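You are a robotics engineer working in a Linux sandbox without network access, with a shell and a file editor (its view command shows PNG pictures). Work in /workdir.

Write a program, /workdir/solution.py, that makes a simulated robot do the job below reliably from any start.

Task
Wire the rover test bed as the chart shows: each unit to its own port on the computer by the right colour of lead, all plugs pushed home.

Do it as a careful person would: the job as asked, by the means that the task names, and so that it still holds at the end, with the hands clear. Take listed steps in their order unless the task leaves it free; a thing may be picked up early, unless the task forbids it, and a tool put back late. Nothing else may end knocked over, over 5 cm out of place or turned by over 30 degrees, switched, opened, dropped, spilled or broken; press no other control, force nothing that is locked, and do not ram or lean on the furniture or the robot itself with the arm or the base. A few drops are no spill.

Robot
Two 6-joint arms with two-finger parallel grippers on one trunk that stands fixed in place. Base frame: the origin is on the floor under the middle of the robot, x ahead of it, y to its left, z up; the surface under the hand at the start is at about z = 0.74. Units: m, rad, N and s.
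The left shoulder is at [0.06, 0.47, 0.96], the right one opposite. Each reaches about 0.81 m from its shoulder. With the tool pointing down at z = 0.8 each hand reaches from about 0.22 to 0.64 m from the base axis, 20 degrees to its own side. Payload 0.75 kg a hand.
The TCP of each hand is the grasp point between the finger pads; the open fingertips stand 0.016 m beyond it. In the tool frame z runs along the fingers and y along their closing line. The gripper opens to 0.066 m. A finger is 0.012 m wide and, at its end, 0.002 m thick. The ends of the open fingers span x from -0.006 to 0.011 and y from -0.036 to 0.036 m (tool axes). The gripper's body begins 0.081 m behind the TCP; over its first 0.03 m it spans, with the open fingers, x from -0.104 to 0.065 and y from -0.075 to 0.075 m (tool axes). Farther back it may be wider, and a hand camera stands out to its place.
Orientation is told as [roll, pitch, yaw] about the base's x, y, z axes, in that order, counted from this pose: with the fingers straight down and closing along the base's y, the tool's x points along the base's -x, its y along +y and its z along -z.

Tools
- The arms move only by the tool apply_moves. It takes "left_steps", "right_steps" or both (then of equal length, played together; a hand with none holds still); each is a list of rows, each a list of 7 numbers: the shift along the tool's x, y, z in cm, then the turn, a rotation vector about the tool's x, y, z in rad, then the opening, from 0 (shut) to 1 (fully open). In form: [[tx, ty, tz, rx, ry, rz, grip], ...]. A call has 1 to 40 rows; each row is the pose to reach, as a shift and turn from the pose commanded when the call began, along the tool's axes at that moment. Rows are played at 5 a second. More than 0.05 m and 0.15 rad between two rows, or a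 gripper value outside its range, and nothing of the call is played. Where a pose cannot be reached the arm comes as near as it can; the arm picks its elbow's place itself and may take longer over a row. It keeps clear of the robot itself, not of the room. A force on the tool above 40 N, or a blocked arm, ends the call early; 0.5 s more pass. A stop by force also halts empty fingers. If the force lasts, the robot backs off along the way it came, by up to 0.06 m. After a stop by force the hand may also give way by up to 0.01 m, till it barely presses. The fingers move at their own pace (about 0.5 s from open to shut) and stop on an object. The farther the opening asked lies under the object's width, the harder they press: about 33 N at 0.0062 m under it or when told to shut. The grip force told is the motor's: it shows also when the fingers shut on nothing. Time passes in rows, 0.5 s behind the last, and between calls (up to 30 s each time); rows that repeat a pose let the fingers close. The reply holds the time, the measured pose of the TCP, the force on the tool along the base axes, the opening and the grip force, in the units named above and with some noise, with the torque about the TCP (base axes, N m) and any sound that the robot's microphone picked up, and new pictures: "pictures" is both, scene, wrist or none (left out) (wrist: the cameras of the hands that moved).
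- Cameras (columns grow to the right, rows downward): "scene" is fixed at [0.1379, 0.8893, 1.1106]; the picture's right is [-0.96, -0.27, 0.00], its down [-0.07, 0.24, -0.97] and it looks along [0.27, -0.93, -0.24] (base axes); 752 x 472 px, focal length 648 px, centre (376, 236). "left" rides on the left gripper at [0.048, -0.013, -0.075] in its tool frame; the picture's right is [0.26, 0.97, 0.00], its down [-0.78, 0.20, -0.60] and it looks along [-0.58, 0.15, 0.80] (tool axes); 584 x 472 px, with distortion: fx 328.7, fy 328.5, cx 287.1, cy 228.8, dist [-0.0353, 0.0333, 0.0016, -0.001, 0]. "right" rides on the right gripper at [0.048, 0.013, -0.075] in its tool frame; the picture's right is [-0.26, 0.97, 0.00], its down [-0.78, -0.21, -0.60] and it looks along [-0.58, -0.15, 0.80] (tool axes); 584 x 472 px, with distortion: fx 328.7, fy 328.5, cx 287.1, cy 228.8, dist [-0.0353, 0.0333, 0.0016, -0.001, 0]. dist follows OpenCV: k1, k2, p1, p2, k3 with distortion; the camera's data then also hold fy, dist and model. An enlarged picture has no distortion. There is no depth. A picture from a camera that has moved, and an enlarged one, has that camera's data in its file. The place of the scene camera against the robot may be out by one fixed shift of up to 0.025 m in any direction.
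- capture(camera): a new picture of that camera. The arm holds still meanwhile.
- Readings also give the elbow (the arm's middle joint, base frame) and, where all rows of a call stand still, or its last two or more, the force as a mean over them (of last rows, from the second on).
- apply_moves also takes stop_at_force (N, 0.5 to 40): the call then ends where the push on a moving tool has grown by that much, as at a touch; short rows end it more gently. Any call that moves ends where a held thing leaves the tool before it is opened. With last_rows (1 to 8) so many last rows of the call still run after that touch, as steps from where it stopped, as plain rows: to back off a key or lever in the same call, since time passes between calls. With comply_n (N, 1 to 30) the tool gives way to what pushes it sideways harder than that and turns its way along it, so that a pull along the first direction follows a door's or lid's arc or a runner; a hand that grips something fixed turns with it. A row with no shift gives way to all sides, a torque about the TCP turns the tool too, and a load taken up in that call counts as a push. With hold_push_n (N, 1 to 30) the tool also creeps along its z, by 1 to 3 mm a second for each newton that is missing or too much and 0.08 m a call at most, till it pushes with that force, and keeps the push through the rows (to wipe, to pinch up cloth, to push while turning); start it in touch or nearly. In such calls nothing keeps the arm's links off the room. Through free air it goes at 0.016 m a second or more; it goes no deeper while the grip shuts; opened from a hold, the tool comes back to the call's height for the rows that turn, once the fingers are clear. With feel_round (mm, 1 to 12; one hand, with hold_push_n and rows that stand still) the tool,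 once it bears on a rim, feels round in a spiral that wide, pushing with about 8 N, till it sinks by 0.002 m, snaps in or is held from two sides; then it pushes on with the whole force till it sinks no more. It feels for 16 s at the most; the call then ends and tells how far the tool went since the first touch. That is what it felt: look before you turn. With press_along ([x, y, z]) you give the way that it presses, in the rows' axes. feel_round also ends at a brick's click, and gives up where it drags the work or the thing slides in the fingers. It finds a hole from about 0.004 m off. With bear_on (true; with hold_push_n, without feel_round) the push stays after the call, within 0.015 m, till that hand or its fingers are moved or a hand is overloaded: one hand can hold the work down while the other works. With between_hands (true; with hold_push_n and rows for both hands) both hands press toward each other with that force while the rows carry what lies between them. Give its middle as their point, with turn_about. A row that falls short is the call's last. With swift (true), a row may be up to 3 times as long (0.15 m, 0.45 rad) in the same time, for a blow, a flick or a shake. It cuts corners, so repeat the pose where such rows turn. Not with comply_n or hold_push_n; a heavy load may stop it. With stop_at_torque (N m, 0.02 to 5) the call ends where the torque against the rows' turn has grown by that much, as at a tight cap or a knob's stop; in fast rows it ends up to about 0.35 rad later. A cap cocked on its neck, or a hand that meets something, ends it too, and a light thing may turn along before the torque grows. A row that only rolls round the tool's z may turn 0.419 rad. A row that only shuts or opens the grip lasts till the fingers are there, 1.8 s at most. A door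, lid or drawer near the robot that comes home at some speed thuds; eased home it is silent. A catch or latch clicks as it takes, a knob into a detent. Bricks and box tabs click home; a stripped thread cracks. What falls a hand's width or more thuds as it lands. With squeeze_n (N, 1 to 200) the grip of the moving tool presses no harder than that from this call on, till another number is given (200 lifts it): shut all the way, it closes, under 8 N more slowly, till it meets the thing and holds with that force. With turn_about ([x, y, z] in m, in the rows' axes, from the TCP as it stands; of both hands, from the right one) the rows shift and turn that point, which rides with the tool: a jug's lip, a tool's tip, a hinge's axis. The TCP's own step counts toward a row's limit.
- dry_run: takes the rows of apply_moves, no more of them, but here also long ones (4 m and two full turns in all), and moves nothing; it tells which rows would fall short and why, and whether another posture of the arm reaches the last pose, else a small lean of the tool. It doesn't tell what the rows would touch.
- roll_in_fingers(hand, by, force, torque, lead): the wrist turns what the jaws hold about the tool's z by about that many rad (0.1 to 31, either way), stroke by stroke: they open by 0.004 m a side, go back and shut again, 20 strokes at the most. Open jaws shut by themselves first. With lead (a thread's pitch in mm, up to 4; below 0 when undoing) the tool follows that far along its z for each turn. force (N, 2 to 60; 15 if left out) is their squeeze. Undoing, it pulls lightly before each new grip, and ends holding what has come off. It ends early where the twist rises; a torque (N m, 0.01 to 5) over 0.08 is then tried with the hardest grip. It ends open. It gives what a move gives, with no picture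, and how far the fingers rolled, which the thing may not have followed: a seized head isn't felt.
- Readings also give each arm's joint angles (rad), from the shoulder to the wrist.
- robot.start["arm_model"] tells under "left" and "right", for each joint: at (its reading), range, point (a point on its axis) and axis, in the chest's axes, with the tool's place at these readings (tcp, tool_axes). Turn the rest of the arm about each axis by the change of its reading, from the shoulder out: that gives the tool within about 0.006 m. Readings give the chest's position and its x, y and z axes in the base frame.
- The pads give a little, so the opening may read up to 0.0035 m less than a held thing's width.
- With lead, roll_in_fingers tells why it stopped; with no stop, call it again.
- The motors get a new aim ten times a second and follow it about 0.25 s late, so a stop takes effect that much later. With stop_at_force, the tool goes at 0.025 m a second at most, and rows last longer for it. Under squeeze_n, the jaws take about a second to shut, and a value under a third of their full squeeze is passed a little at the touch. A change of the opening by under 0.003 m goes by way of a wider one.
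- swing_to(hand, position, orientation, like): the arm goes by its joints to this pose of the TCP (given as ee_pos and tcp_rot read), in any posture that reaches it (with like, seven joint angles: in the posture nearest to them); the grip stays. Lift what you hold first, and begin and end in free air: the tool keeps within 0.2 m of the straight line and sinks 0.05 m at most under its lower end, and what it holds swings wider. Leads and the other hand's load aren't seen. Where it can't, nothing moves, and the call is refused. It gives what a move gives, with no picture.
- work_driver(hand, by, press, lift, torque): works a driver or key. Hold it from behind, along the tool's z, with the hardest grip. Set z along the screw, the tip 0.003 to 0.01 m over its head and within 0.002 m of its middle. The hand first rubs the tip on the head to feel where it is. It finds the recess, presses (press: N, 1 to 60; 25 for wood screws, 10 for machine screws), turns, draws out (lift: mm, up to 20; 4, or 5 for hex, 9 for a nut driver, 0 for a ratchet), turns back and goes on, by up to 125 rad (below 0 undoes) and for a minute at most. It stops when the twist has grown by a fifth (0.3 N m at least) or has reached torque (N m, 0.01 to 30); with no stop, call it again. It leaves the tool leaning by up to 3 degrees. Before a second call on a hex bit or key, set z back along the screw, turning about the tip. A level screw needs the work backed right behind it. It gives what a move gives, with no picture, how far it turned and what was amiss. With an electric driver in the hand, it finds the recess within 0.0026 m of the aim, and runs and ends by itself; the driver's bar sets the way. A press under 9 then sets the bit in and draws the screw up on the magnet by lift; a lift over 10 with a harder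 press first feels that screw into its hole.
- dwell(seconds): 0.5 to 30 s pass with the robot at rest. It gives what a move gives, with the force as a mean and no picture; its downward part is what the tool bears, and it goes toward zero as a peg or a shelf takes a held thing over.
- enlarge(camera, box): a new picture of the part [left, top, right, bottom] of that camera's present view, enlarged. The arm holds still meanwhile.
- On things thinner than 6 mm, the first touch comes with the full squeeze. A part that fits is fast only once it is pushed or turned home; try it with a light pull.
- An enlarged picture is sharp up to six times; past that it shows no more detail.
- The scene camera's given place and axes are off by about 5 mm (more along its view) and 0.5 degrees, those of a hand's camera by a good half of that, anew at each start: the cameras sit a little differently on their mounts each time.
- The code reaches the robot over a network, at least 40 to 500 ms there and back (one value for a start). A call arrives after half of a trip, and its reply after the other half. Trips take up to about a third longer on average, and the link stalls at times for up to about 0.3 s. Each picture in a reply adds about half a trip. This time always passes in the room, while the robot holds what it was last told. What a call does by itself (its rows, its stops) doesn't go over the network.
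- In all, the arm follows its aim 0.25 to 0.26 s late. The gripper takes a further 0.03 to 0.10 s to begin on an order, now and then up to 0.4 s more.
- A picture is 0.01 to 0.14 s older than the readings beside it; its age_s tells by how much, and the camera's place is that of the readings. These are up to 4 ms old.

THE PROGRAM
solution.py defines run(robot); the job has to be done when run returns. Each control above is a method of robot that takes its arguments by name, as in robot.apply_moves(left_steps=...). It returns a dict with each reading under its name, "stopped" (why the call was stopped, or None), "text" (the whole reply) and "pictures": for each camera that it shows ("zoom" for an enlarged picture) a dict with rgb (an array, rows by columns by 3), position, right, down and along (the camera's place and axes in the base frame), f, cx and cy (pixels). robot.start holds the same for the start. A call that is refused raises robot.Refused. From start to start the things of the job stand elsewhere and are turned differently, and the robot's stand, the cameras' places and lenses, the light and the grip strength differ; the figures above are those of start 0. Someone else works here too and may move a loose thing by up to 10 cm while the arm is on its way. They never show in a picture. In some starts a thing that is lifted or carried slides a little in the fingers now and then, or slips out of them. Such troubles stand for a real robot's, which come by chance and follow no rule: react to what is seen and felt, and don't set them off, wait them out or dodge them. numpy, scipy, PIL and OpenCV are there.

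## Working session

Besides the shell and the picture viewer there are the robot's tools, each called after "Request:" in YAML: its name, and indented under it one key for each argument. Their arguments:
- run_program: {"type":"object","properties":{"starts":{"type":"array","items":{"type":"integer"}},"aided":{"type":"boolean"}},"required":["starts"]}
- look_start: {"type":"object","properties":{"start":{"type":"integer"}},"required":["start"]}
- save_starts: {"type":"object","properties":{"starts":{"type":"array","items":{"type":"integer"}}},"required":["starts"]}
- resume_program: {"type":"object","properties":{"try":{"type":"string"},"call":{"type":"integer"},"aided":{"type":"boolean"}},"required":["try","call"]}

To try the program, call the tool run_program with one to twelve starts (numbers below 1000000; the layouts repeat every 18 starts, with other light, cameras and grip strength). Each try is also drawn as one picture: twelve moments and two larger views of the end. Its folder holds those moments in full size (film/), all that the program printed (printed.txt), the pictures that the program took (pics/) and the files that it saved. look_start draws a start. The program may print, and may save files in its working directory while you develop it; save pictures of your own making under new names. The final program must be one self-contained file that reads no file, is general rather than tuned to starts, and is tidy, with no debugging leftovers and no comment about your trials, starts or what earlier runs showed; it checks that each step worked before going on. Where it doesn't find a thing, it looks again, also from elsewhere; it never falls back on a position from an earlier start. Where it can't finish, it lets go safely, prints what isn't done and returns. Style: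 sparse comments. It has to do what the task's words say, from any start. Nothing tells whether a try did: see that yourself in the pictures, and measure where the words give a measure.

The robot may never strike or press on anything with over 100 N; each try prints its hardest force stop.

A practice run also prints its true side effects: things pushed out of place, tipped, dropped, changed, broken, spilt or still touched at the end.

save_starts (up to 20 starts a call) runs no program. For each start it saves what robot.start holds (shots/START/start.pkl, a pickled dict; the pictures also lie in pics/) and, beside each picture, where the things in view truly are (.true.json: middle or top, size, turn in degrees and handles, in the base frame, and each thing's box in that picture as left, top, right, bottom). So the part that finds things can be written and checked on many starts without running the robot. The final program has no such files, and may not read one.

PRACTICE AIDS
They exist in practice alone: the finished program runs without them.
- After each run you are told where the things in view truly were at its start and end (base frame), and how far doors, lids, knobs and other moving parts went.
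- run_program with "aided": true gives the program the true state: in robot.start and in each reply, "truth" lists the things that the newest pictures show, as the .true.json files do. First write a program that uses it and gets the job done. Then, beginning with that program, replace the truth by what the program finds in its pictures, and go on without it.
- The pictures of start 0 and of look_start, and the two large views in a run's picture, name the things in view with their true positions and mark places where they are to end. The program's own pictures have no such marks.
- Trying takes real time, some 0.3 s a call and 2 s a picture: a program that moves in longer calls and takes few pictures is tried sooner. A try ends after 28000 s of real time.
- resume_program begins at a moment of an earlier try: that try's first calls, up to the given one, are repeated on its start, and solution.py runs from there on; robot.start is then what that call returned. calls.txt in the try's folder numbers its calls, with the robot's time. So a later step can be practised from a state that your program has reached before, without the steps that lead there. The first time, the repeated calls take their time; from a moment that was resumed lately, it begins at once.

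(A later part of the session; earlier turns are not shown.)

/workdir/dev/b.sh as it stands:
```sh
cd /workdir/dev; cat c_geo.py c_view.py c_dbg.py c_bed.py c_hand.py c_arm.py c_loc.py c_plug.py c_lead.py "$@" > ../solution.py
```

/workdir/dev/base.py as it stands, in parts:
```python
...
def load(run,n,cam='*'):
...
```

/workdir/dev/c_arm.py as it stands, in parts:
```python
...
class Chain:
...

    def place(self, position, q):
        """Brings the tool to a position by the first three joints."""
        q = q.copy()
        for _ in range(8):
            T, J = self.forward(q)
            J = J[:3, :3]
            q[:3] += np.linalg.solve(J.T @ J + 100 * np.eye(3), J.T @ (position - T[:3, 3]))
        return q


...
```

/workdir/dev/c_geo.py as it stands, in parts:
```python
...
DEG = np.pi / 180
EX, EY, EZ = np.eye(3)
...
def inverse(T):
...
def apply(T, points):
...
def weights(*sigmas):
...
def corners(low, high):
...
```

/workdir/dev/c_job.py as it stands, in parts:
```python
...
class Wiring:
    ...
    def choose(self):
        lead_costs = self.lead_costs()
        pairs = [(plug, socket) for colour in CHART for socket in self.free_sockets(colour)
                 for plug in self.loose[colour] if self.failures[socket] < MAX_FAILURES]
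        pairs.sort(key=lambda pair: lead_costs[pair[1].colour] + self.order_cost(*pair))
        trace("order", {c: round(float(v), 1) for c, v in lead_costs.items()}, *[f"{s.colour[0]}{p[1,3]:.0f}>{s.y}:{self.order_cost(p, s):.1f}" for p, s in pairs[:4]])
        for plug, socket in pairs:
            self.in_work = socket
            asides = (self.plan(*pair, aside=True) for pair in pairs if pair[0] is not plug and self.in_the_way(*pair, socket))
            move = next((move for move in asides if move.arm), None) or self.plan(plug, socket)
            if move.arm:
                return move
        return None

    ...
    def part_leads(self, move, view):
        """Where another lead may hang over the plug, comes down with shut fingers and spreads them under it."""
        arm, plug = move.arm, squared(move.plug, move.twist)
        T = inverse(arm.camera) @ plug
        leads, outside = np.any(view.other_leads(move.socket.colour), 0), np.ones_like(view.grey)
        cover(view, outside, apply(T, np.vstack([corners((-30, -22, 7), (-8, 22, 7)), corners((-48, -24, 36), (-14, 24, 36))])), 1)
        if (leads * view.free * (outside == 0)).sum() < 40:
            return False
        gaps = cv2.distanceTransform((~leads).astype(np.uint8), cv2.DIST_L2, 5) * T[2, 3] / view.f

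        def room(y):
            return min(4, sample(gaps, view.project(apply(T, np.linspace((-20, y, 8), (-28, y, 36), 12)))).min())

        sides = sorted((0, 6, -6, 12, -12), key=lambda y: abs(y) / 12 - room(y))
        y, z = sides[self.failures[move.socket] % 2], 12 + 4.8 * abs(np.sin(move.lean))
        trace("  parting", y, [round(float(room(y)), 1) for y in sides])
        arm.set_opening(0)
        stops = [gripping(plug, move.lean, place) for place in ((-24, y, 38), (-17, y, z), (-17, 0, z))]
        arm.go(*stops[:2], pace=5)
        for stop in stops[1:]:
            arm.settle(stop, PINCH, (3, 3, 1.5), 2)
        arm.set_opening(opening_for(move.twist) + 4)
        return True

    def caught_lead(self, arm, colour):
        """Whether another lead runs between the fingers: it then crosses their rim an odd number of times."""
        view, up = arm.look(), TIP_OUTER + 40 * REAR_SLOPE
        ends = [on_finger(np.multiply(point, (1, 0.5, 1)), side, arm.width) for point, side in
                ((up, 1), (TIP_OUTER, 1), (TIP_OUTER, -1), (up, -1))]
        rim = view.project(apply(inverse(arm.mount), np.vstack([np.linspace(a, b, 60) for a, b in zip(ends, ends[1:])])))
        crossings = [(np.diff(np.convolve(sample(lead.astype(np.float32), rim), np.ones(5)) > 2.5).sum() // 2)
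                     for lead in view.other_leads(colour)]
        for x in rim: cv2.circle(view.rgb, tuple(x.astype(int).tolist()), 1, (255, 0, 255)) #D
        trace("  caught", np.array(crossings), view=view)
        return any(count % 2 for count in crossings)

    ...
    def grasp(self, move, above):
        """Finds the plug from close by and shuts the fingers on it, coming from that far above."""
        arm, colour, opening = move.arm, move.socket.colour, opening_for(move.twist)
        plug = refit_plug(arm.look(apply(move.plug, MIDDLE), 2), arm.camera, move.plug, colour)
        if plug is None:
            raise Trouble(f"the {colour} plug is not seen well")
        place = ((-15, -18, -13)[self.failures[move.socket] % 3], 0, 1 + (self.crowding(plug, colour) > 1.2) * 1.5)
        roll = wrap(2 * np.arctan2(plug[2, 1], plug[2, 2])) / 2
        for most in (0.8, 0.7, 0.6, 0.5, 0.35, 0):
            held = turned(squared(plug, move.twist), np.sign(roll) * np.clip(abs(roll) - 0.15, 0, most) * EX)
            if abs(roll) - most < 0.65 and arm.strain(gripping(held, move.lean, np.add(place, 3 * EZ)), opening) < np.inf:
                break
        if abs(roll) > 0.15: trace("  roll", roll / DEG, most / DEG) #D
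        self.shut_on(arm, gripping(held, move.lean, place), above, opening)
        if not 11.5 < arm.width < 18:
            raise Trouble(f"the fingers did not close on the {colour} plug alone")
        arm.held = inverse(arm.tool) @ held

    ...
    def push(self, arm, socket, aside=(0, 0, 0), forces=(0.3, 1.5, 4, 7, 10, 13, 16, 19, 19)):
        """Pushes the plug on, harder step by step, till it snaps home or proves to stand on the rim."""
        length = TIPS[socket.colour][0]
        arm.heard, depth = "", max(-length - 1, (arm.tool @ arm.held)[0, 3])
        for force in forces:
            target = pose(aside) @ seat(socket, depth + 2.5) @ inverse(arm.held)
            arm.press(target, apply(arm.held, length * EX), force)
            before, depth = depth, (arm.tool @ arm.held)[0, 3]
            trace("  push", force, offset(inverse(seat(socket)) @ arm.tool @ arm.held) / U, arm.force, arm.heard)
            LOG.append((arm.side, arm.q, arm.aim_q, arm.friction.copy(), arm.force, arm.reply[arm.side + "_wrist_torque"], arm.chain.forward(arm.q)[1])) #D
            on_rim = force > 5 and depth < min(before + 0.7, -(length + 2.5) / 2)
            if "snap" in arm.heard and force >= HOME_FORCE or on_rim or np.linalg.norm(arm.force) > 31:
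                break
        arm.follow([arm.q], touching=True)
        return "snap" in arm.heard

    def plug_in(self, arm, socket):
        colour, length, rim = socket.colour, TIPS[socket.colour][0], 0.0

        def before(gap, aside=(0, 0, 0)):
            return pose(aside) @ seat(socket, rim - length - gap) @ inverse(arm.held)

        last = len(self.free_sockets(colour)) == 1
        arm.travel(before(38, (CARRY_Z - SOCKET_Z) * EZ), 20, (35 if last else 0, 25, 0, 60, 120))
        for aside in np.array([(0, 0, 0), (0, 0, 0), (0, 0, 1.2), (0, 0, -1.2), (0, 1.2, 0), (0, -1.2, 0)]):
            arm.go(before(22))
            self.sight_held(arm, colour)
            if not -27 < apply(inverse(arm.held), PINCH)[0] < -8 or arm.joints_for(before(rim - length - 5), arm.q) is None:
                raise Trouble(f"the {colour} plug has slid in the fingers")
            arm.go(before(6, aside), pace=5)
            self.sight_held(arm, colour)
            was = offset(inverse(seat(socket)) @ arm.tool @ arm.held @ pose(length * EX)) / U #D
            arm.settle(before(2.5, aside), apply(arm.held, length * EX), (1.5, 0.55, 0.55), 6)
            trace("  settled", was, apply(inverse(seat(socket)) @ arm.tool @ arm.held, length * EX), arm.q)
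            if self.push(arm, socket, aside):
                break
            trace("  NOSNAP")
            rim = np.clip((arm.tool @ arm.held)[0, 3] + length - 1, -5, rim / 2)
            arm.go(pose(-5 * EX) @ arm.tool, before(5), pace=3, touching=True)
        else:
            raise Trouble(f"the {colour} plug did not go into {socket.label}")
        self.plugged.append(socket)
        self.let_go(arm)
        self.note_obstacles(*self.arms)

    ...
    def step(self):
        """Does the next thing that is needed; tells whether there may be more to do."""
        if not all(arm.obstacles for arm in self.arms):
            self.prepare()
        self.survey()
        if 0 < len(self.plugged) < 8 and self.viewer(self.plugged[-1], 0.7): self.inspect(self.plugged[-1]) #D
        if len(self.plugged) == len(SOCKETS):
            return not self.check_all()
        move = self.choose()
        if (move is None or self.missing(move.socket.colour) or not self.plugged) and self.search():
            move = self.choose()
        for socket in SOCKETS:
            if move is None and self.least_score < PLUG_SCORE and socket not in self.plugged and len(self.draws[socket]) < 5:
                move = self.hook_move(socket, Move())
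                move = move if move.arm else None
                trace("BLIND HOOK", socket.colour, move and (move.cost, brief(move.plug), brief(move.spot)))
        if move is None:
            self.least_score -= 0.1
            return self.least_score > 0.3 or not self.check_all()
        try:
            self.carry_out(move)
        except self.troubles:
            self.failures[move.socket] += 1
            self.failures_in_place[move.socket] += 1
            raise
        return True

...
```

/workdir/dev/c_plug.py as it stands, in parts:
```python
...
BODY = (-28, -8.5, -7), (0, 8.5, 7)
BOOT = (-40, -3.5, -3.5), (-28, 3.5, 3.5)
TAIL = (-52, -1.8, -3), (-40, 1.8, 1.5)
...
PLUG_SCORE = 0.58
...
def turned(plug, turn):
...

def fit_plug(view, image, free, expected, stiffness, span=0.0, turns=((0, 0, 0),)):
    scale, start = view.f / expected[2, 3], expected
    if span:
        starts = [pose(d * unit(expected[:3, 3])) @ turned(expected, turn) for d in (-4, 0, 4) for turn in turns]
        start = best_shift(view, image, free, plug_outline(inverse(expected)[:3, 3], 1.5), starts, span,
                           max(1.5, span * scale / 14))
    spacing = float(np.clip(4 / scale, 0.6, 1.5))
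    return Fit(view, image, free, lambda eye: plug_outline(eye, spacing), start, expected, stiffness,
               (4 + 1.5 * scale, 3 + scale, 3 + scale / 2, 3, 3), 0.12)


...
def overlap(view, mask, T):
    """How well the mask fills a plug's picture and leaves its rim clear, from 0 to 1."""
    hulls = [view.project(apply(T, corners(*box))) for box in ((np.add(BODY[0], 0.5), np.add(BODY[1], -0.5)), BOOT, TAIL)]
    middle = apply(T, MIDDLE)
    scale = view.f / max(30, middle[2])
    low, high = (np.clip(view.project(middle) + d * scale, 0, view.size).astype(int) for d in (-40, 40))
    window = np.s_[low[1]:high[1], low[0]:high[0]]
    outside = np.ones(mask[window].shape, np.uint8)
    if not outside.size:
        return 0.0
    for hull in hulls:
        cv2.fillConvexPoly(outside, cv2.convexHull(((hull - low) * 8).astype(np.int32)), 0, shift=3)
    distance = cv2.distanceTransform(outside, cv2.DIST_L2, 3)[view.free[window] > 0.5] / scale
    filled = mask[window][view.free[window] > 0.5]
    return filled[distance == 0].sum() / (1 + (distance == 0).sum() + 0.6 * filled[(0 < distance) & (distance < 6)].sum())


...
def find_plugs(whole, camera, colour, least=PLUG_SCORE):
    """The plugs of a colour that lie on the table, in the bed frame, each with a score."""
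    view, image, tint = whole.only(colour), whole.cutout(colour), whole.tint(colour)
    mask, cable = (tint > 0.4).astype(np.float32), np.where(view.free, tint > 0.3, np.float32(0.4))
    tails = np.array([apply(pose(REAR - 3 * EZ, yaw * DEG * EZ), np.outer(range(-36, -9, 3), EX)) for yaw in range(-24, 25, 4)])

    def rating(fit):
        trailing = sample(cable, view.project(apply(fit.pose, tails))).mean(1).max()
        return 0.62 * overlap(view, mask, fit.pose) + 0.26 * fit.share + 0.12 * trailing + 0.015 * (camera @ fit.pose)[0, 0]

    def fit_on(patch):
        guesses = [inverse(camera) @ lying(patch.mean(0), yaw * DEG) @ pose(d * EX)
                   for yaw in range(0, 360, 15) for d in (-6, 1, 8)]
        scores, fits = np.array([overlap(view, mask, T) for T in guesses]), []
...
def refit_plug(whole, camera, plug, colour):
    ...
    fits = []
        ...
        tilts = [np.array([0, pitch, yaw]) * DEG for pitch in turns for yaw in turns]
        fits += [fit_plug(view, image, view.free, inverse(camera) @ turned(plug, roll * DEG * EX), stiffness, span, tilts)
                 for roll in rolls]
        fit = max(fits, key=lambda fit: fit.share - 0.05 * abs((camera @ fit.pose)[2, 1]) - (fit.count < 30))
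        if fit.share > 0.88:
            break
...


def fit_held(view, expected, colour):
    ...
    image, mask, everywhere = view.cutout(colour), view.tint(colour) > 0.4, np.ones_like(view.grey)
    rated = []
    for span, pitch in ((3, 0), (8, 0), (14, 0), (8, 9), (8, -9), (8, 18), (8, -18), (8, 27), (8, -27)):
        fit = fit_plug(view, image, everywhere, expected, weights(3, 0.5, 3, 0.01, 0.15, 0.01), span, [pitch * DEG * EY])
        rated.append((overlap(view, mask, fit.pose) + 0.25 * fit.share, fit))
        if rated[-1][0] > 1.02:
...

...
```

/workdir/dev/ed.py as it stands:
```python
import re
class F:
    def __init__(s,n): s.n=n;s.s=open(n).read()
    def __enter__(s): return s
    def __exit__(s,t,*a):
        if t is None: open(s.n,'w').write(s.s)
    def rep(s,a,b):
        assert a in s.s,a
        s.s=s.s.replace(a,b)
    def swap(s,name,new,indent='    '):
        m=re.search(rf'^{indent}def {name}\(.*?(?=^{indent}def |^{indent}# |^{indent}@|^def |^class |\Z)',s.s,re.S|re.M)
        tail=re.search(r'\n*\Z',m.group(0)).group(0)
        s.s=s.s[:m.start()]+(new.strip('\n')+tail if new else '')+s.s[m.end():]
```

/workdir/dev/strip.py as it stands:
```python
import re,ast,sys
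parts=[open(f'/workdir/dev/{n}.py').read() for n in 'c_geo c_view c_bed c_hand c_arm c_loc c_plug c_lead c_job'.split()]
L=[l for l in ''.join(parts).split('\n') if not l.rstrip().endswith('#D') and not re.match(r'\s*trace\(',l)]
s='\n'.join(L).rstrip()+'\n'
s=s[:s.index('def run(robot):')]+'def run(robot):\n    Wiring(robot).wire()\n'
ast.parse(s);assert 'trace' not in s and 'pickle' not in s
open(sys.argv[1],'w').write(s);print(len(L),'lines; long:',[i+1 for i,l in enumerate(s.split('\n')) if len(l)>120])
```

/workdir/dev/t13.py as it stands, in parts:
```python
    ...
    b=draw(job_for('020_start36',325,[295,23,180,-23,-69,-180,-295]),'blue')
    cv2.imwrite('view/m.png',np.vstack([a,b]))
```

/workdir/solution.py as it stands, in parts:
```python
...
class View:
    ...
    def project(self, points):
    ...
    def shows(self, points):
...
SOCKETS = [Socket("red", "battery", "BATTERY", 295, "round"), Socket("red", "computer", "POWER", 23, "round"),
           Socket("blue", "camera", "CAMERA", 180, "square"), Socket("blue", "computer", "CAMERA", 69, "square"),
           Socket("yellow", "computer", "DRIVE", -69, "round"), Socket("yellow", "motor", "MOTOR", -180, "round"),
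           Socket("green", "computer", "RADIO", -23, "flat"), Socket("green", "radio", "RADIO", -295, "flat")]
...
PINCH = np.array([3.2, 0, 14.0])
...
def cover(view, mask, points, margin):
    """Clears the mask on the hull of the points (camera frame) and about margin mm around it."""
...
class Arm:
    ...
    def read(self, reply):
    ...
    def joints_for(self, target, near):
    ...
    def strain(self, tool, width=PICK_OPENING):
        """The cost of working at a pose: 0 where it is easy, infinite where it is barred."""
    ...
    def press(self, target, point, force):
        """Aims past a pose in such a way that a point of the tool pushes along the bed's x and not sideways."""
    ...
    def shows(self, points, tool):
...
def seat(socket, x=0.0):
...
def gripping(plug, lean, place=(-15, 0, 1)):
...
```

```bash
cd /workdir/dev; cat > /tmp/e5.py <<'E'
import sys; sys.path.insert(0,'.')
from ed import F
with F('c_geo.py') as f:
    f.s='''"""Wires the rover test bed as its chart shows.

The hand cameras find the bed and the plugs by fitting their outlines. Each plug is picked up, lined up with its
socket by sight and pushed till it snaps in; at the end every plug is looked at, and pushed again if it stands out.
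"""
'''+f.s
with F('c_plug.py') as f:
    f.rep('''    hulls = [view.project(apply(T, corners(*box))) for box in ((np.add(BODY[0], 0.5), np.add(BODY[1], -0.5)), BOOT, TAIL)]
''','''    boxes = (np.add(BODY[0], 0.5), np.add(BODY[1], -0.5)), BOOT, TAIL
    hulls = [view.project(apply(T, corners(*box))) for box in boxes]
''')
    f.rep('''    filled = mask[window][view.free[window] > 0.5]
    return filled[distance == 0].sum() / (1 + (distance == 0).sum() + 0.6 * filled[(0 < distance) & (distance < 6)].sum())
''','''    filled, within = mask[window][view.free[window] > 0.5], distance == 0
    return filled[within].sum() / (1 + within.sum() + 0.6 * filled[~within & (distance < 6)].sum())
''')
    f.rep("np.outer(range(-36, -9, 3), EX)) for yaw","np.outer(range(-36, -9, 3), EX))\n                      for yaw")
    f.rep('''        return 0.62 * overlap(view, mask, fit.pose) + 0.26 * fit.share + 0.12 * trailing + 0.015 * (camera @ fit.pose)[0, 0]
''','''        facing = (camera @ fit.pose)[0, 0]
        return 0.62 * overlap(view, mask, fit.pose) + 0.26 * fit.share + 0.12 * trailing + 0.015 * facing
''')
    f.rep('''        fits += [fit_plug(view, image, view.free, inverse(camera) @ turned(plug, roll * DEG * EX), stiffness, span, tilts)
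                 for roll in rolls]
''','''        guesses = [inverse(camera) @ turned(plug, roll * DEG * EX) for roll in rolls]
        fits += [fit_plug(view, image, view.free, guess, stiffness, span, tilts) for guess in guesses]
''')
    f.rep("    rated = []\n","    stiffness, rated = weights(3, 0.5, 3, 0.01, 0.15, 0.01), []\n")
    f.rep("expected, weights(3, 0.5, 3, 0.01, 0.15, 0.01), span","expected, stiffness, span")
with F('c_job.py') as f:
    f.rep("for pair in pairs if pair[0] is not plug and","for pair in pairs\n                      if pair[0] is not plug and")
    f.rep('''        cover(view, outside, apply(T, np.vstack([corners((-30, -22, 7), (-8, 22, 7)), corners((-48, -24, 36), (-14, 24, 36))])), 1)
''','''        way_down = np.vstack([corners((-30, -22, 7), (-8, 22, 7)), corners((-48, -24, 36), (-14, 24, 36))])
        cover(view, outside, apply(T, way_down), 1)
''')
    f.rep('''        rim = view.project(apply(inverse(arm.mount), np.vstack([np.linspace(a, b, 60) for a, b in zip(ends, ends[1:])])))
''','''        rim = np.vstack([np.linspace(a, b, 60) for a, b in zip(ends, ends[1:])])
        rim = view.project(apply(inverse(arm.mount), rim))
''')
    f.rep('''            if abs(roll) - most < 0.65 and arm.strain(gripping(held, move.lean, np.add(place, 3 * EZ)), opening) < np.inf:
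''','''            raised = gripping(held, move.lean, np.add(place, 3 * EZ))
            if abs(roll) - most < 0.65 and arm.strain(raised, opening) < np.inf:
''')
    f.rep('''            if not -27 < apply(inverse(arm.held), PINCH)[0] < -8 or arm.joints_for(before(rim - length - 5), arm.q) is None:
''','''            pinch = apply(inverse(arm.held), PINCH)
            if not -27 < pinch[0] < -8 or arm.joints_for(seat(socket, 5) @ inverse(arm.held), arm.q) is None:
''')
    f.rep('''        for socket in SOCKETS:
            if move is None and self.least_score < PLUG_SCORE and socket not in self.plugged and len(self.draws[socket]) < 5:
''','''        for socket in [socket for socket in SOCKETS if socket not in self.plugged]:
            if move is None and self.least_score < PLUG_SCORE and len(self.draws[socket]) < 5:
''')
    f.rep('''            arm.press(target, apply(arm.held, length * EX), force)
''','''            try:
                arm.press(target, apply(arm.held, length * EX), force)
            except Trouble as trouble:
                print(f"A push ended early: {trouble}.")
                break
''')
E
python3 /tmp/e5.py; cd ..; python3 dev/strip.py /workdir/solution.py; python3 - <<'E'
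import ast,collections,re
s=open('/workdir/solution.py').read();t=ast.parse(s)
loads=collections.Counter()
for n in ast.walk(t):
    if isinstance(n,ast.Name) and isinstance(n.ctx,ast.Load):loads[n.id]+=1
    if isinstance(n,ast.Attribute) and isinstance(n.ctx,ast.Load):loads[n.attr]+=1
for n in ast.walk(t):
    if isinstance(n,(ast.FunctionDef,ast.ClassDef)) and not loads[n.name]:print('def',n.name)
    if isinstance(n,ast.Attribute) and isinstance(n.ctx,ast.Store) and not loads[n.attr]:print('attr',n.attr)
    if isinstance(n,ast.Name) and isinstance(n.ctx,ast.Store) and not loads[n.id] and n.id!='_':print('name',n.id)
    if isinstance(n,ast.FunctionDef):
        L={m.id for m in ast.walk(n) if isinstance(m,ast.Name) and isinstance(m.ctx,ast.Load)}
        S={m.id for m in ast.walk(n) if isinstance(m,ast.Name) and isinstance(m.ctx,ast.Store)}|{a.arg for a in n.args.args}
        if S-L-{'_','self'}:print(n.name,S-L-{'_','self'})
import builtins
allS={m.id for m in ast.walk(t) if isinstance(m,ast.Name) and isinstance(m.ctx,ast.Store)}|{m.arg for m in ast.walk(t) if isinstance(m,ast.arg)}|{m.name for m in ast.walk(t) if isinstance(m,(ast.FunctionDef,ast.ClassDef,ast.ExceptHandler))}
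print({m.id for m in ast.walk(t) if isinstance(m,ast.Name)}-allS-set(dir(builtins)))
E
grep -n "#" solution.py
```

```text
1784 lines; long: []
def __init__
def __init__
def __init__
def __init__
def __init__
{'namedtuple', 'itertools', 'Rotation', 'cv2', 'np', 'copy', 'KDTree'}
15:# Lengths are in mm, angles in rad, poses are 4x4 matrices.
148:# An outline has one row per edge point: place, direction of the edge, direction to its brighter side, kind.
266:# Bed frame: origin on the table under the middle of the computer's face, x into the face, y to the left, z up.
280:FITTINGS = [((28, -62, 70), (112, 62, 88)),  # heat sink
281:            ((47, 172, 70), (63, 188, 130)), ((28, 143, 126), (80, 217, 166)),  # camera mast and head
282:            ((30, -205, 70), (80, -155, 138)),  # motor
283:            ((63, -324, 70), (77, -310, 195))]  # aerial
284:SURROUNDINGS = [((175, -260, 0), (400, 260, 280)), ((-900, -900, -50), (900, 900, 0))]  # chart and table
348:# Tool frame: the corners of a finger, with y counted from its inner face.
459:    STIFFNESS = np.array([70, 260, 190, 27, 72, 20]) * 1000.0  # N mm per rad
753:# Plug frame: origin in the middle of the body's front, x along the metal tip, z up.
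863:        for _ in range(2):  # two plugs may touch
1033:FLAT_GRIP = 14.5  # a narrower grip holds a plug that is on its side
1034:DETOUR = 8.0  # the cost of having to lay a plug down once more
1036:HOME_FORCE = 13  # N; a plug snaps in a little before it is home
1050:    # Looking
1177:    # Planning
1334:        if is_wide(first):  # a wide arc sweeps its half of the table
1336:        elif not is_wide(later):  # a towed lead sweeps along what lies in its bend
1399:    # Handling
1713:        askew = inverse(gripping(pose(10 * EZ), 0.5))  # for a plug that cannot be brought level
```

Request:
run_program:
  starts: [64,65,67,69,72,75,76,79,81,89,116,70]

```text
start 64: the program ran to its end; ended at 395 s after 293 calls; force stops 0; side effects: none; picture: runs/031_start64/film.png
truly, at the start (base frame, m): blue lead middle [0.382, -0.108, 0.743]; blue plug middle [0.425, 0.005, 0.747], turned -53.0 degrees; blue plug middle [0.503, -0.099, 0.747], turned -53.0 degrees; red lead middle [0.335, 0.378, 0.743]; red plug middle [0.455, 0.381, 0.747], turned -122.0 degrees; red plug middle [0.386, 0.27, 0.747], turned -122.0 degrees; green lead middle [0.265, -0.264, 0.743]; green plug middle [0.353, -0.182, 0.747], turned -80.0 degrees; green plug middle [0.375, -0.311, 0.747], turned -80.0 degrees; yellow lead middle [0.302, 0.074, 0.743]; yellow plug middle [0.359, 0.179, 0.747], turned -62.0 degrees; yellow plug middle [0.421, 0.065, 0.747], turned -62.0 degrees
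truly, at the end (base frame, m): blue lead middle [0.422, 0.154, 0.76]; blue plug middle [0.522, 0.21, 0.78], turned -90.0 degrees; blue plug middle [0.522, 0.099, 0.78], turned -90.0 degrees; red lead middle [0.447, 0.189, 0.771]; red plug middle [0.521, 0.325, 0.78], turned -90.0 degrees; red plug middle [0.521, 0.053, 0.78], turned -90.0 degrees; green lead middle [0.447, -0.129, 0.771]; green plug middle [0.52, 0.007, 0.78], turned -90.0 degrees; green plug middle [0.52, -0.264, 0.78], turned -91.0 degrees; yellow lead middle [0.422, -0.095, 0.76]; yellow plug middle [0.521, -0.039, 0.78], turned -90.0 degrees; yellow plug middle [0.521, -0.15, 0.78], turned -90.0 degrees
All eight plugs are home.

start 65: the program ran to its end; ended at 424 s after 294 calls; force stops 0; side effects: none; picture: runs/031_start65/film.png
truly, at the start (base frame, m): blue lead middle [0.397, -0.046, 0.743]; blue plug middle [0.493, 0.016, 0.747], turned -84.0 degrees; blue plug middle [0.506, -0.114, 0.747], turned -84.0 degrees; red lead middle [0.338, 0.387, 0.743]; red plug middle [0.411, 0.482, 0.747], turned -71.0 degrees; red plug middle [0.454, 0.359, 0.747], turned -71.0 degrees; green lead middle [0.348, -0.223, 0.743]; green plug middle [0.412, -0.122, 0.747], turned -66.0 degrees; green plug middle [0.466, -0.24, 0.747], turned -66.0 degrees; yellow lead middle [0.39, 0.167, 0.743]; yellow plug middle [0.504, 0.205, 0.747], turned -104.0 degrees; yellow plug middle [0.472, 0.079, 0.747], turned -104.0 degrees
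truly, at the end (base frame, m): blue lead middle [0.423, 0.268, 0.761]; blue plug middle [0.522, 0.31, 0.78], turned -90.0 degrees; blue plug middle [0.522, 0.199, 0.78], turned -90.0 degrees; red lead middle [0.447, 0.289, 0.771]; red plug middle [0.521, 0.425, 0.78], turned -90.0 degrees; red plug middle [0.521, 0.153, 0.78], turned -91.0 degrees; green lead middle [0.448, -0.028, 0.771]; green plug middle [0.521, 0.107, 0.78], turned -90.0 degrees; green plug middle [0.52, -0.165, 0.78], turned -90.0 degrees; yellow lead middle [0.422, 0.006, 0.76]; yellow plug middle [0.521, 0.061, 0.78], turned -90.0 degrees; yellow plug middle [0.521, -0.05, 0.78], turned -90.0 degrees
All eight plugs are home.

start 67: the program ran to its end; ended at 465 s after 326 calls; force stops 0; side effects: none; picture: runs/031_start67/film.png
truly, at the start (base frame, m): blue lead middle [0.305, 0.046, 0.743]; blue plug middle [0.425, 0.055, 0.747], turned -118.0 degrees; blue plug middle [0.364, -0.059, 0.747], turned -118.0 degrees; red lead middle [0.324, 0.391, 0.743]; red plug middle [0.428, 0.452, 0.747], turned -93.0 degrees; red plug middle [0.422, 0.322, 0.747], turned -93.0 degrees; green lead middle [0.391, -0.156, 0.743]; green plug middle [0.503, -0.117, 0.747], turned -104.0 degrees; green plug middle [0.472, -0.243, 0.747], turned -104.0 degrees; yellow lead middle [0.334, 0.202, 0.743]; yellow plug middle [0.436, 0.265, 0.747], turned -91.0 degrees; yellow plug middle [0.433, 0.135, 0.747], turned -91.0 degrees; wiring chart middle [0.769, 0.095, 0.873], turned -86.0 degrees
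truly, at the end (base frame, m): blue lead middle [0.422, 0.204, 0.761]; blue plug middle [0.522, 0.26, 0.78], turned -90.0 degrees; blue plug middle [0.522, 0.149, 0.78], turned -90.0 degrees; red lead middle [0.447, 0.239, 0.771]; red plug middle [0.521, 0.375, 0.78], turned -90.0 degrees; red plug middle [0.52, 0.103, 0.78], turned -91.0 degrees; green lead middle [0.449, -0.079, 0.767]; green plug middle [0.52, 0.057, 0.78], turned -90.0 degrees; green plug middle [0.52, -0.215, 0.78], turned -90.0 degrees; yellow lead middle [0.422, -0.045, 0.761]; yellow plug middle [0.521, 0.011, 0.78], turned -90.0 degrees; yellow plug middle [0.521, -0.1, 0.78], turned -90.0 degrees
All eight plugs are home.

start 69: the program ran to its end; ended at 629 s after 414 calls; force stops 1, the hardest at 40 N; side effects: none; picture: runs/031_start69/film.png
truly, at the start (base frame, m): blue lead middle [0.291, 0.05, 0.744]; blue plug middle [0.407, 0.085, 0.747], turned -106.0 degrees; blue plug middle [0.372, -0.04, 0.747], turned -105.0 degrees; red lead middle [0.404, 0.452, 0.743]; red plug middle [0.502, 0.521, 0.747], turned -88.0 degrees; red plug middle [0.506, 0.391, 0.747], turned -88.0 degrees; green lead middle [0.261, -0.057, 0.743]; green plug middle [0.349, 0.024, 0.747], turned -81.0 degrees; green plug middle [0.371, -0.105, 0.747], turned -81.0 degrees; yellow lead middle [0.348, 0.322, 0.743]; yellow plug middle [0.467, 0.331, 0.747], turned -119.0 degrees; yellow plug middle [0.404, 0.217, 0.747], turned -119.0 degrees
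truly, at the end (base frame, m): blue lead middle [0.422, 0.247, 0.759]; blue plug middle [0.522, 0.31, 0.78], turned -90.0 degrees; blue plug middle [0.522, 0.199, 0.78], turned -89.0 degrees; red lead middle [0.447, 0.289, 0.77]; red plug middle [0.521, 0.425, 0.78], turned -90.0 degrees; red plug middle [0.521, 0.153, 0.78], turned -90.0 degrees; green lead middle [0.449, -0.029, 0.766]; green plug middle [0.52, 0.107, 0.78], turned -90.0 degrees; green plug middle [0.52, -0.165, 0.78], turned -91.0 degrees; yellow lead middle [0.422, 0.004, 0.761]; yellow plug middle [0.521, 0.061, 0.78], turned -90.0 degrees; yellow plug middle [0.521, -0.05, 0.78], turned -90.0 degrees
A step did not work: another lead lies between the fingers.
A step did not work: the fingers did not close on the blue plug alone.
A step did not work: the fingers did not close on the yellow plug alone.
The blue plug is not home in CAMERA on the computer.
All eight plugs are home.

start 72: the program crashed; ended at 1329 s after 805 calls; force stops 0; side effects: tb blue lead a is still touched; picture: runs/031_start72/film.png
truly, at the start (base frame, m): blue lead middle [0.254, -0.024, 0.746]; blue plug middle [0.343, 0.059, 0.747], turned -80.0 degrees; blue plug middle [0.367, -0.069, 0.747], turned -79.0 degrees; red lead middle [0.314, 0.266, 0.743]; red plug middle [0.426, 0.31, 0.747], turned -102.0 degrees; red plug middle [0.399, 0.182, 0.747], turned -102.0 degrees; green lead middle [0.324, -0.081, 0.743]; green plug middle [0.431, -0.028, 0.747], turned -97.0 degrees; green plug middle [0.415, -0.157, 0.747], turned -97.0 degrees; yellow lead middle [0.261, 0.072, 0.743]; yellow plug middle [0.358, 0.142, 0.747], turned -87.0 degrees; yellow plug middle [0.364, 0.012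, 0.747], turned -87.0 degrees; wiring chart middle [0.734, 0.111, 0.873], turned -93.0 degrees
truly, at the end (base frame, m): blue lead middle [0.453, 0.119, 0.776]; blue plug middle [0.469, 0.257, 0.78], turned 98.0 degrees; blue plug middle [0.385, 0.021, 0.75], turned -82.0 degrees; red lead middle [0.398, 0.24, 0.765]; red plug middle [0.471, 0.375, 0.78], turned -90.0 degrees; red plug middle [0.471, 0.103, 0.78], turned -91.0 degrees; green lead middle [0.401, -0.077, 0.762]; green plug middle [0.469, 0.058, 0.778], turned -94.0 degrees; green plug middle [0.47, -0.215, 0.78], turned -90.0 degrees; yellow lead middle [0.385, -0.005, 0.761]; yellow plug middle [0.471, 0.011, 0.78], turned -90.0 degrees; yellow plug middle [0.471, -0.1, 0.78], turned -91.0 degrees; wiring chart middle [0.734, 0.111, 0.873], turned -93.0 degrees
A step did not work: the plug lay on its side.
The yellow plug is not home in MOTOR on the motor.
The yellow plug is not home in DRIVE on the computer.
A step did not work: the plug lay on its side.
A step did not work: the plug lay on its side.
A step did not work: the plug lay on its side.
A step did not work: the plug lay on its side.
A step did not work: the plug lay on its side.
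A step did not work: the plug lay on its side.
A step did not work: the plug lay on its side.
A step did not work: the plug lay on its side.
A step did not work: the blue plug is not seen well.
A step did not work: the fingers did not close on the blue plug alone.
The green plug is not home in RADIO on the computer.
The green plug is not home in RADIO on the computer.
The blue plug is not home in CAMERA on the camera.
Traceback (most recent call last):
  File "solution.py", line 1780, in run
    Wiring(robot).wire()
    ~~~~~~~~~~~~~~~~~~^^
  File "solution.py", line 1770, in wire
    if not self.attempt(action):
           ~~~~~~~~~~~~^^^^^^^^
  File "solution.py", line 1759, in attempt
    return action()
  File "solution.py", line 1747, in step
    return self.least_score > 0.3 or not self.check_all()
                                         ~~~~~~~~~~~~~~^^
  File "solution.py", line 1673, in check_all
    return all(self.check(socket) for socket in sorted(self.plugged, key=lambda socket: abs(socket.y)))
  File "solution.py", line 1673, in <genexpr>
    return all(self.check(socket) for socket in sorted(self.plugged, key=lambda socket: abs(socket.y)))
               ~~~~~~~~~~^^^^^^^^
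  File "solution.py", line 1666, in check
    self.push_again(socket, min(gap, 6))
    ~~~~~~~~~~~~~~~^^^^^^^^^^^^^^^^^^^^^
  File "solution.py", line 1687, in push_again
    self.push(arm, socket, forces=(0, 4, 7, 10, HOME_FORCE) + (16,) * (gap > 4 or self.pushes[socket] > 1))
                                                              ~~~~~~^~~~~~~~~~~~~~~~~~~~~~~~~~~~~~~~~~~~~~
TypeError: can't multiply sequence by non-int of type 'numpy.bool'

start 75: the program ran to its end; ended at 1203 s after 721 calls; force stops 0; side effects: none; picture: runs/031_start75/film.png
truly, at the start (base frame, m): blue lead middle [0.357, 0.023, 0.743]; blue plug middle [0.455, 0.093, 0.747], turned -87.0 degrees; blue plug middle [0.462, -0.037, 0.747], turned -87.0 degrees; red lead middle [0.266, 0.374, 0.743]; red plug middle [0.344, 0.47, 0.747], turned -64.0 degrees; red plug middle [0.368, 0.365, 0.747], turned -57.0 degrees; green lead middle [0.25, -0.004, 0.742]; green plug middle [0.361, 0.04, 0.747], turned -102.0 degrees; green plug middle [0.335, -0.087, 0.747], turned -101.0 degrees; yellow lead middle [0.348, 0.252, 0.743]; yellow plug middle [0.461, 0.302, 0.747], turned -92.0 degrees; yellow plug middle [0.434, 0.179, 0.747], turned -96.0 degrees
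truly, at the end (base frame, m): blue lead middle [0.481, 0.19, 0.763]; blue plug middle [0.522, 0.309, 0.78], turned -88.0 degrees; blue plug middle [0.522, 0.199, 0.78], turned -90.0 degrees; red lead middle [0.448, 0.289, 0.767]; red plug middle [0.521, 0.425, 0.78], turned -90.0 degrees; red plug middle [0.521, 0.153, 0.78], turned -90.0 degrees; green lead middle [0.493, -0.035, 0.779]; green plug middle [0.52, 0.107, 0.78], turned 91.0 degrees; green plug middle [0.52, -0.164, 0.78], turned 87.0 degrees; yellow lead middle [0.464, 0.041, 0.764]; yellow plug middle [0.521, 0.061, 0.78], turned 89.0 degrees; yellow plug middle [0.521, -0.05, 0.78], turned -91.0 degrees
A step did not work: the fingers did not close on the green plug alone.
A step did not work: the plug does not sit well in the fingers.
A step did not work: a pose is out of reach.
The yellow plug is not home in DRIVE on the computer.
A step did not work: the yellow plug does not lie as it was seen.
A step did not work: the yellow plug does not lie as it was seen.
A step did not work: a pose is out of reach.
A step did not work: the fingers did not close on the green plug alone.
A step did not work: the fingers did not close on the green plug alone.
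The blue plug is not home in CAMERA on the computer.
The blue plug is not home in CAMERA on the camera.
The green plug is not home in RADIO on the radio.
All eight plugs are home.

start 76: the program ran to its end; ended at 461 s after 326 calls; force stops 0; side effects: none; picture: runs/031_start76/film.png
truly, at the start (base frame, m): blue lead middle [0.381, 0.017, 0.743]; blue plug middle [0.487, 0.074, 0.747], turned -94.0 degrees; blue plug middle [0.478, -0.056, 0.747], turned -94.0 degrees; red lead middle [0.345, 0.218, 0.743]; red plug middle [0.432, 0.299, 0.747], turned -80.0 degrees; red plug middle [0.455, 0.171, 0.747], turned -80.0 degrees; green lead middle [0.284, -0.148, 0.743]; green plug middle [0.325, -0.036, 0.747], turned -53.0 degrees; green plug middle [0.403, -0.141, 0.747], turned -53.0 degrees; yellow lead middle [0.277, 0.157, 0.744]; yellow plug middle [0.377, 0.224, 0.747], turned -89.0 degrees; yellow plug middle [0.378, 0.094, 0.747], turned -89.0 degrees
truly, at the end (base frame, m): blue lead middle [0.422, 0.205, 0.76]; blue plug middle [0.522, 0.26, 0.78], turned -90.0 degrees; blue plug middle [0.522, 0.149, 0.78], turned -90.0 degrees; red lead middle [0.446, 0.24, 0.77]; red plug middle [0.521, 0.375, 0.78], turned -90.0 degrees; red plug middle [0.521, 0.103, 0.78], turned -91.0 degrees; green lead middle [0.449, -0.079, 0.766]; green plug middle [0.52, 0.057, 0.78], turned -90.0 degrees; green plug middle [0.52, -0.215, 0.78], turned -90.0 degrees; yellow lead middle [0.422, -0.043, 0.76]; yellow plug middle [0.521, 0.011, 0.78], turned -90.0 degrees; yellow plug middle [0.521, -0.1, 0.78], turned -90.0 degrees
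All eight plugs are home.

start 79: the program ran to its end; ended at 456 s after 330 calls; force stops 0; side effects: none; picture: runs/031_start79/film.png
truly, at the start (base frame, m): blue lead middle [0.3, -0.064, 0.744]; blue plug middle [0.338, 0.06, 0.747], turned -48.0 degrees; blue plug middle [0.424, -0.069, 0.747], turned -57.0 degrees; red lead middle [0.364, 0.335, 0.743]; red plug middle [0.408, 0.446, 0.747], turned -54.0 degrees; red plug middle [0.483, 0.34, 0.747], turned -54.0 degrees; green lead middle [0.286, -0.067, 0.743]; green plug middle [0.399, -0.023, 0.747], turned -96.0 degrees; green plug middle [0.372, -0.148, 0.747], turned -101.0 degrees; yellow lead middle [0.346, 0.265, 0.744]; yellow plug middle [0.464, 0.279, 0.747], turned -117.0 degrees; yellow plug middle [0.408, 0.162, 0.747], turned -117.0 degrees
truly, at the end (base frame, m): blue lead middle [0.422, 0.204, 0.76]; blue plug middle [0.522, 0.26, 0.78], turned -90.0 degrees; blue plug middle [0.522, 0.149, 0.78], turned -90.0 degrees; red lead middle [0.447, 0.239, 0.771]; red plug middle [0.521, 0.375, 0.78], turned -90.0 degrees; red plug middle [0.521, 0.103, 0.78], turned -90.0 degrees; green lead middle [0.446, -0.077, 0.771]; green plug middle [0.52, 0.057, 0.78], turned -89.0 degrees; green plug middle [0.52, -0.214, 0.78], turned -92.0 degrees; yellow lead middle [0.422, -0.044, 0.76]; yellow plug middle [0.521, 0.011, 0.78], turned -90.0 degrees; yellow plug middle [0.52, -0.1, 0.781], turned -90.0 degrees
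The green plug is not home in RADIO on the radio.
All eight plugs are home.

start 81: the program ran to its end; ended at 535 s after 306 calls; force stops 0; side effects: none; picture: runs/031_start81/film.png
truly, at the start (base frame, m): blue lead middle [0.336, -0.146, 0.743]; blue plug middle [0.427, -0.066, 0.747], turned -81.0 degrees; blue plug middle [0.447, -0.194, 0.747], turned -81.0 degrees; red lead middle [0.387, 0.144, 0.744]; red plug middle [0.446, 0.246, 0.747], turned -67.0 degrees; red plug middle [0.511, 0.124, 0.747], turned -68.0 degrees; green lead middle [0.426, -0.44, 0.743]; green plug middle [0.471, -0.329, 0.747], turned -55.0 degrees; green plug middle [0.545, -0.436, 0.747], turned -55.0 degrees; yellow lead middle [0.351, 0.145, 0.743]; yellow plug middle [0.457, 0.193, 0.747], turned -99.0 degrees; yellow plug middle [0.443, 0.064, 0.747], turned -99.0 degrees
truly, at the end (base frame, m): blue lead middle [0.422, 0.105, 0.762]; blue plug middle [0.522, 0.16, 0.78], turned -90.0 degrees; blue plug middle [0.523, 0.049, 0.78], turned -90.0 degrees; red lead middle [0.463, 0.12, 0.771]; red plug middle [0.521, 0.274, 0.78], turned -88.0 degrees; red plug middle [0.521, 0.003, 0.78], turned -89.0 degrees; green lead middle [0.448, -0.178, 0.77]; green plug middle [0.521, -0.043, 0.78], turned -90.0 degrees; green plug middle [0.521, -0.315, 0.78], turned -90.0 degrees; yellow lead middle [0.46, -0.088, 0.766]; yellow plug middle [0.521, -0.089, 0.78], turned -91.0 degrees; yellow plug middle [0.521, -0.2, 0.78], turned -90.0 degrees
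All eight plugs are home.

start 89: the program ran to its end; ended at 508 s after 304 calls; force stops 0; side effects: none; picture: runs/031_start89/film.png
truly, at the start (base frame, m): blue lead middle [0.32, -0.132, 0.743]; blue plug middle [0.412, -0.054, 0.747], turned -82.0 degrees; blue plug middle [0.431, -0.183, 0.747], turned -82.0 degrees; red lead middle [0.388, 0.199, 0.743]; red plug middle [0.506, 0.211, 0.747], turned -117.0 degrees; red plug middle [0.448, 0.095, 0.747], turned -118.0 degrees; green lead middle [0.381, -0.29, 0.743]; green plug middle [0.5, -0.3, 0.747], turned -128.0 degrees; green plug middle [0.421, -0.402, 0.747], turned -128.0 degrees; yellow lead middle [0.319, 0.096, 0.744]; yellow plug middle [0.413, 0.171, 0.747], turned -84.0 degrees; yellow plug middle [0.425, 0.041, 0.747], turned -85.0 degrees
truly, at the end (base frame, m): blue lead middle [0.425, 0.105, 0.756]; blue plug middle [0.522, 0.16, 0.779], turned -90.0 degrees; blue plug middle [0.522, 0.049, 0.78], turned -90.0 degrees; red lead middle [0.447, 0.139, 0.77]; red plug middle [0.521, 0.275, 0.78], turned -90.0 degrees; red plug middle [0.521, 0.003, 0.78], turned -90.0 degrees; green lead middle [0.447, -0.179, 0.771]; green plug middle [0.52, -0.043, 0.78], turned -89.0 degrees; green plug middle [0.52, -0.315, 0.781], turned -90.0 degrees; yellow lead middle [0.422, -0.143, 0.76]; yellow plug middle [0.521, -0.089, 0.78], turned -90.0 degrees; yellow plug middle [0.521, -0.2, 0.78], turned -90.0 degrees
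All eight plugs are home.

start 116: the program ran to its end; ended at 474 s after 324 calls; force stops 0; side effects: none; picture: runs/031_start116/film.png
truly, at the start (base frame, m): blue lead middle [0.372, -0.136, 0.743]; blue plug middle [0.448, -0.064, 0.747], turned -71.0 degrees; blue plug middle [0.491, -0.187, 0.747], turned -71.0 degrees; red lead middle [0.261, 0.133, 0.743]; red plug middle [0.338, 0.224, 0.747], turned -73.0 degrees; red plug middle [0.376, 0.099, 0.747], turned -74.0 degrees; green lead middle [0.317, -0.15, 0.744]; green plug middle [0.438, -0.126, 0.747], turned -114.0 degrees; green plug middle [0.384, -0.245, 0.747], turned -114.0 degrees; yellow lead middle [0.265, 0.003, 0.743]; yellow plug middle [0.379, 0.042, 0.747], turned -104.0 degrees; yellow plug middle [0.347, -0.084, 0.747], turned -104.0 degrees
truly, at the end (base frame, m): blue lead middle [0.425, 0.104, 0.759]; blue plug middle [0.522, 0.16, 0.78], turned -89.0 degrees; blue plug middle [0.522, 0.048, 0.78], turned -88.0 degrees; red lead middle [0.449, 0.139, 0.764]; red plug middle [0.521, 0.275, 0.78], turned -89.0 degrees; red plug middle [0.521, 0.003, 0.78], turned -90.0 degrees; green lead middle [0.446, -0.179, 0.771]; green plug middle [0.52, -0.043, 0.78], turned -89.0 degrees; green plug middle [0.52, -0.314, 0.78], turned -92.0 degrees; yellow lead middle [0.422, -0.146, 0.76]; yellow plug middle [0.521, -0.089, 0.78], turned -90.0 degrees; yellow plug middle [0.521, -0.2, 0.78], turned -90.0 degrees
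All eight plugs are home.

start 70: the program ran to its end; ended at 605 s after 374 calls; force stops 0; side effects: none; picture: runs/031_start70/film.png
truly, at the start (base frame, m): blue lead middle [0.364, -0.125, 0.743]; blue plug middle [0.472, -0.07, 0.747], turned -95.0 degrees; blue plug middle [0.459, -0.199, 0.747], turned -95.0 degrees; red lead middle [0.237, 0.111, 0.741]; red plug middle [0.312, 0.206, 0.747], turned -73.0 degrees; red plug middle [0.354, 0.073, 0.749], turned -76.0 degrees; green lead middle [0.342, -0.343, 0.743]; green plug middle [0.433, -0.265, 0.747], turned -83.0 degrees; green plug middle [0.45, -0.394, 0.747], turned -83.0 degrees; yellow lead middle [0.303, 0.004, 0.743]; yellow plug middle [0.419, 0.036, 0.747], turned -109.0 degrees; yellow plug middle [0.377, -0.087, 0.747], turned -107.0 degrees
truly, at the end (base frame, m): blue lead middle [0.422, 0.102, 0.76]; blue plug middle [0.522, 0.16, 0.78], turned -91.0 degrees; blue plug middle [0.522, 0.049, 0.78], turned -90.0 degrees; red lead middle [0.446, 0.14, 0.77]; red plug middle [0.521, 0.275, 0.78], turned -90.0 degrees; red plug middle [0.521, 0.003, 0.78], turned -91.0 degrees; green lead middle [0.448, -0.179, 0.77]; green plug middle [0.52, -0.043, 0.78], turned -90.0 degrees; green plug middle [0.52, -0.315, 0.78], turned -90.0 degrees; yellow lead middle [0.425, -0.126, 0.759]; yellow plug middle [0.52, -0.088, 0.78], turned -92.0 degrees; yellow plug middle [0.521, -0.2, 0.78], turned -91.0 degrees
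A step did not work: the arm was stopped on its way.
A step did not work: the fingers did not close on the red plug alone.
All eight plugs are home.
```

View /workdir/runs/031_start72/film.png

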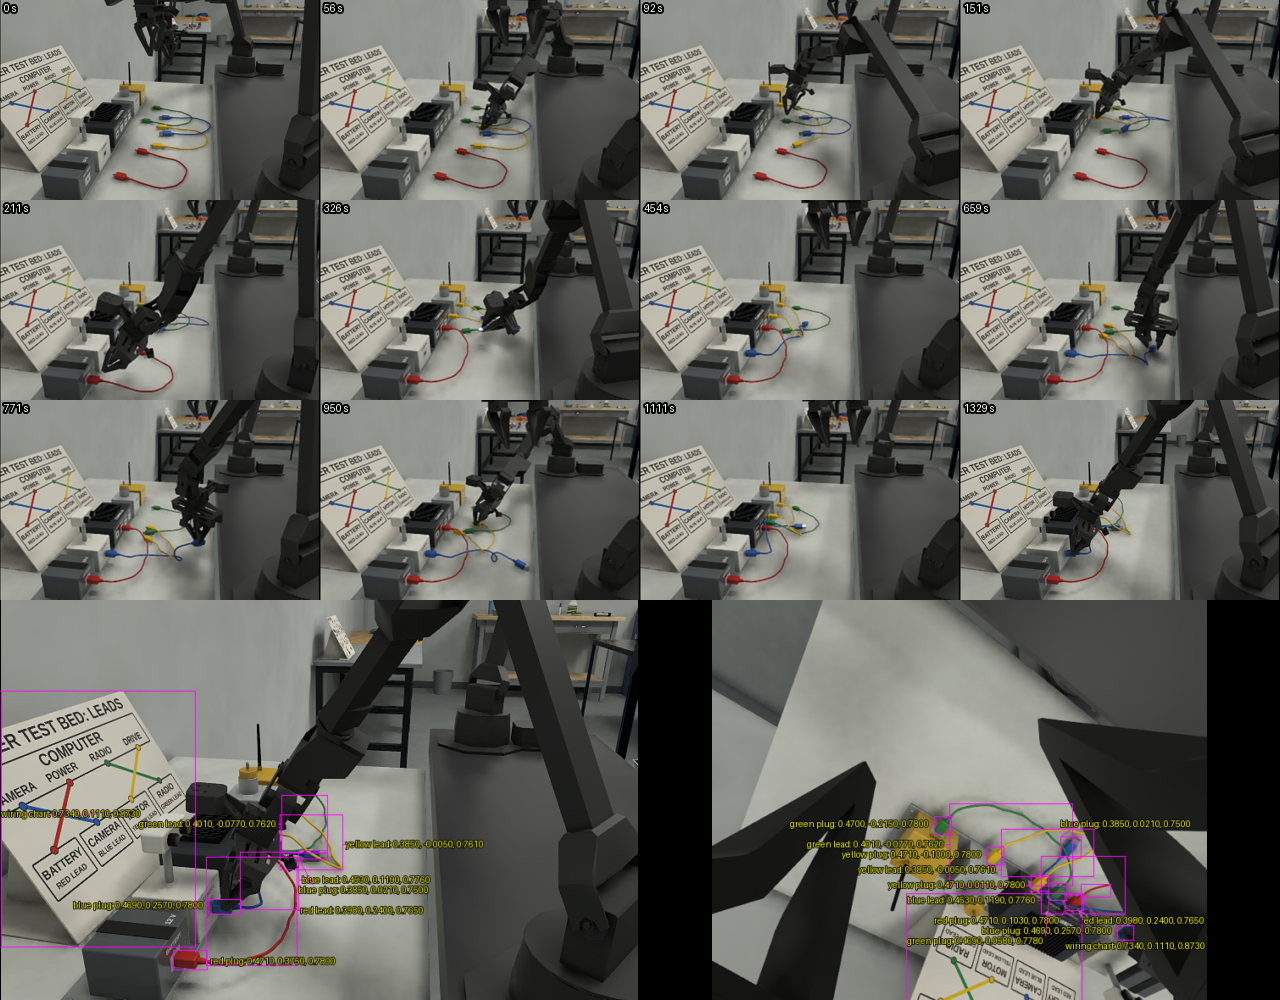

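```bash
cd /workdir; ls runs/031_start72/pics | wc -l; ls runs/031_start72/pics | head -8; grep -v -E "apply_moves$|capture$|enlarge$|swing_to$" runs/031_start69/calls.txt | head; grep -v -E "apply_moves$|capture$|enlarge$|swing_to$" runs/031_start70/calls.txt | head -3
```

```text
560
000_left.json
000_left.png
000_right.json
000_right.png
000_scene.json
000_scene.png
005_left.json
005_left.png
```

```bash
cd /workdir; cat > dev/ov.py <<'E'
# top-down montage of the stand views of a run: ov.py run first count [ncols]
import sys,glob,json,cv2,numpy as np
run=sys.argv[1];a,n=int(sys.argv[2]),int(sys.argv[3]);nc=int(sys.argv[4]) if len(sys.argv)>4 else 3
V={}
for f in sorted(glob.glob(f'runs/{run}/pics/*.json'),key=lambda f:int(f.split('/')[-1].split('_')[0])):
    k,side=f.split('/')[-1][:-5].split('_')[:2]
    if side not in('left','right') or int(k)==0:continue
    j=json.load(open(f))
    if j['position'][2]>1.13 and abs(abs(j['position'][1])-.33)<.05:V[int(k)]=(side,j,f[:-5]+'.png')
pairs=[(k,V[k],V[k+1]) for k in V if k+1 in V and V[k][0]=='left']
T={int(l.split()[0]):l.split()[1] for l in open(f'runs/{run}/calls.txt') if l[0].isdigit()}
X,Y=np.mgrid[.58:.2:-.0015,.52:-.42:-.0015]
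P=np.dstack([X,Y,0*X+.747]);ims=[]
print(len(pairs))
for k,*two in pairs[a:a+n]:
    out=[]
    for side,j,f in two:
        R=np.array([j['right'],j['down'],j['along']]);c=(P-j['position'])@R.T
        px=(c[...,:2]/c[...,2:]*j['f']+[j['cx'],j['cy']]).astype('f4')
        out.append(cv2.remap(cv2.imread(f),px,None,cv2.INTER_CUBIC))
    m=[cv2.morphologyEx((o.max(2)<60).astype('u1'),cv2.MORPH_CLOSE,np.ones((25,25))) for o in out]
    useR=((Y<.05)&(m[1]==0))|(m[0]>0)
    im=np.where(useR[...,None],out[1],out[0]).copy()
    cv2.putText(im,f'{k} {T.get(k)}s',(3,14),0,.5,(255,0,255),1);ims.append(im)
while len(ims)%nc:ims.append(0*ims[0])
cv2.imwrite('view/m.png',np.vstack([np.hstack(ims[i:i+nc]) for i in range(0,len(ims),nc)]))
E
python3 dev/ov.py 031_start72 0 15
```

```text
33
```

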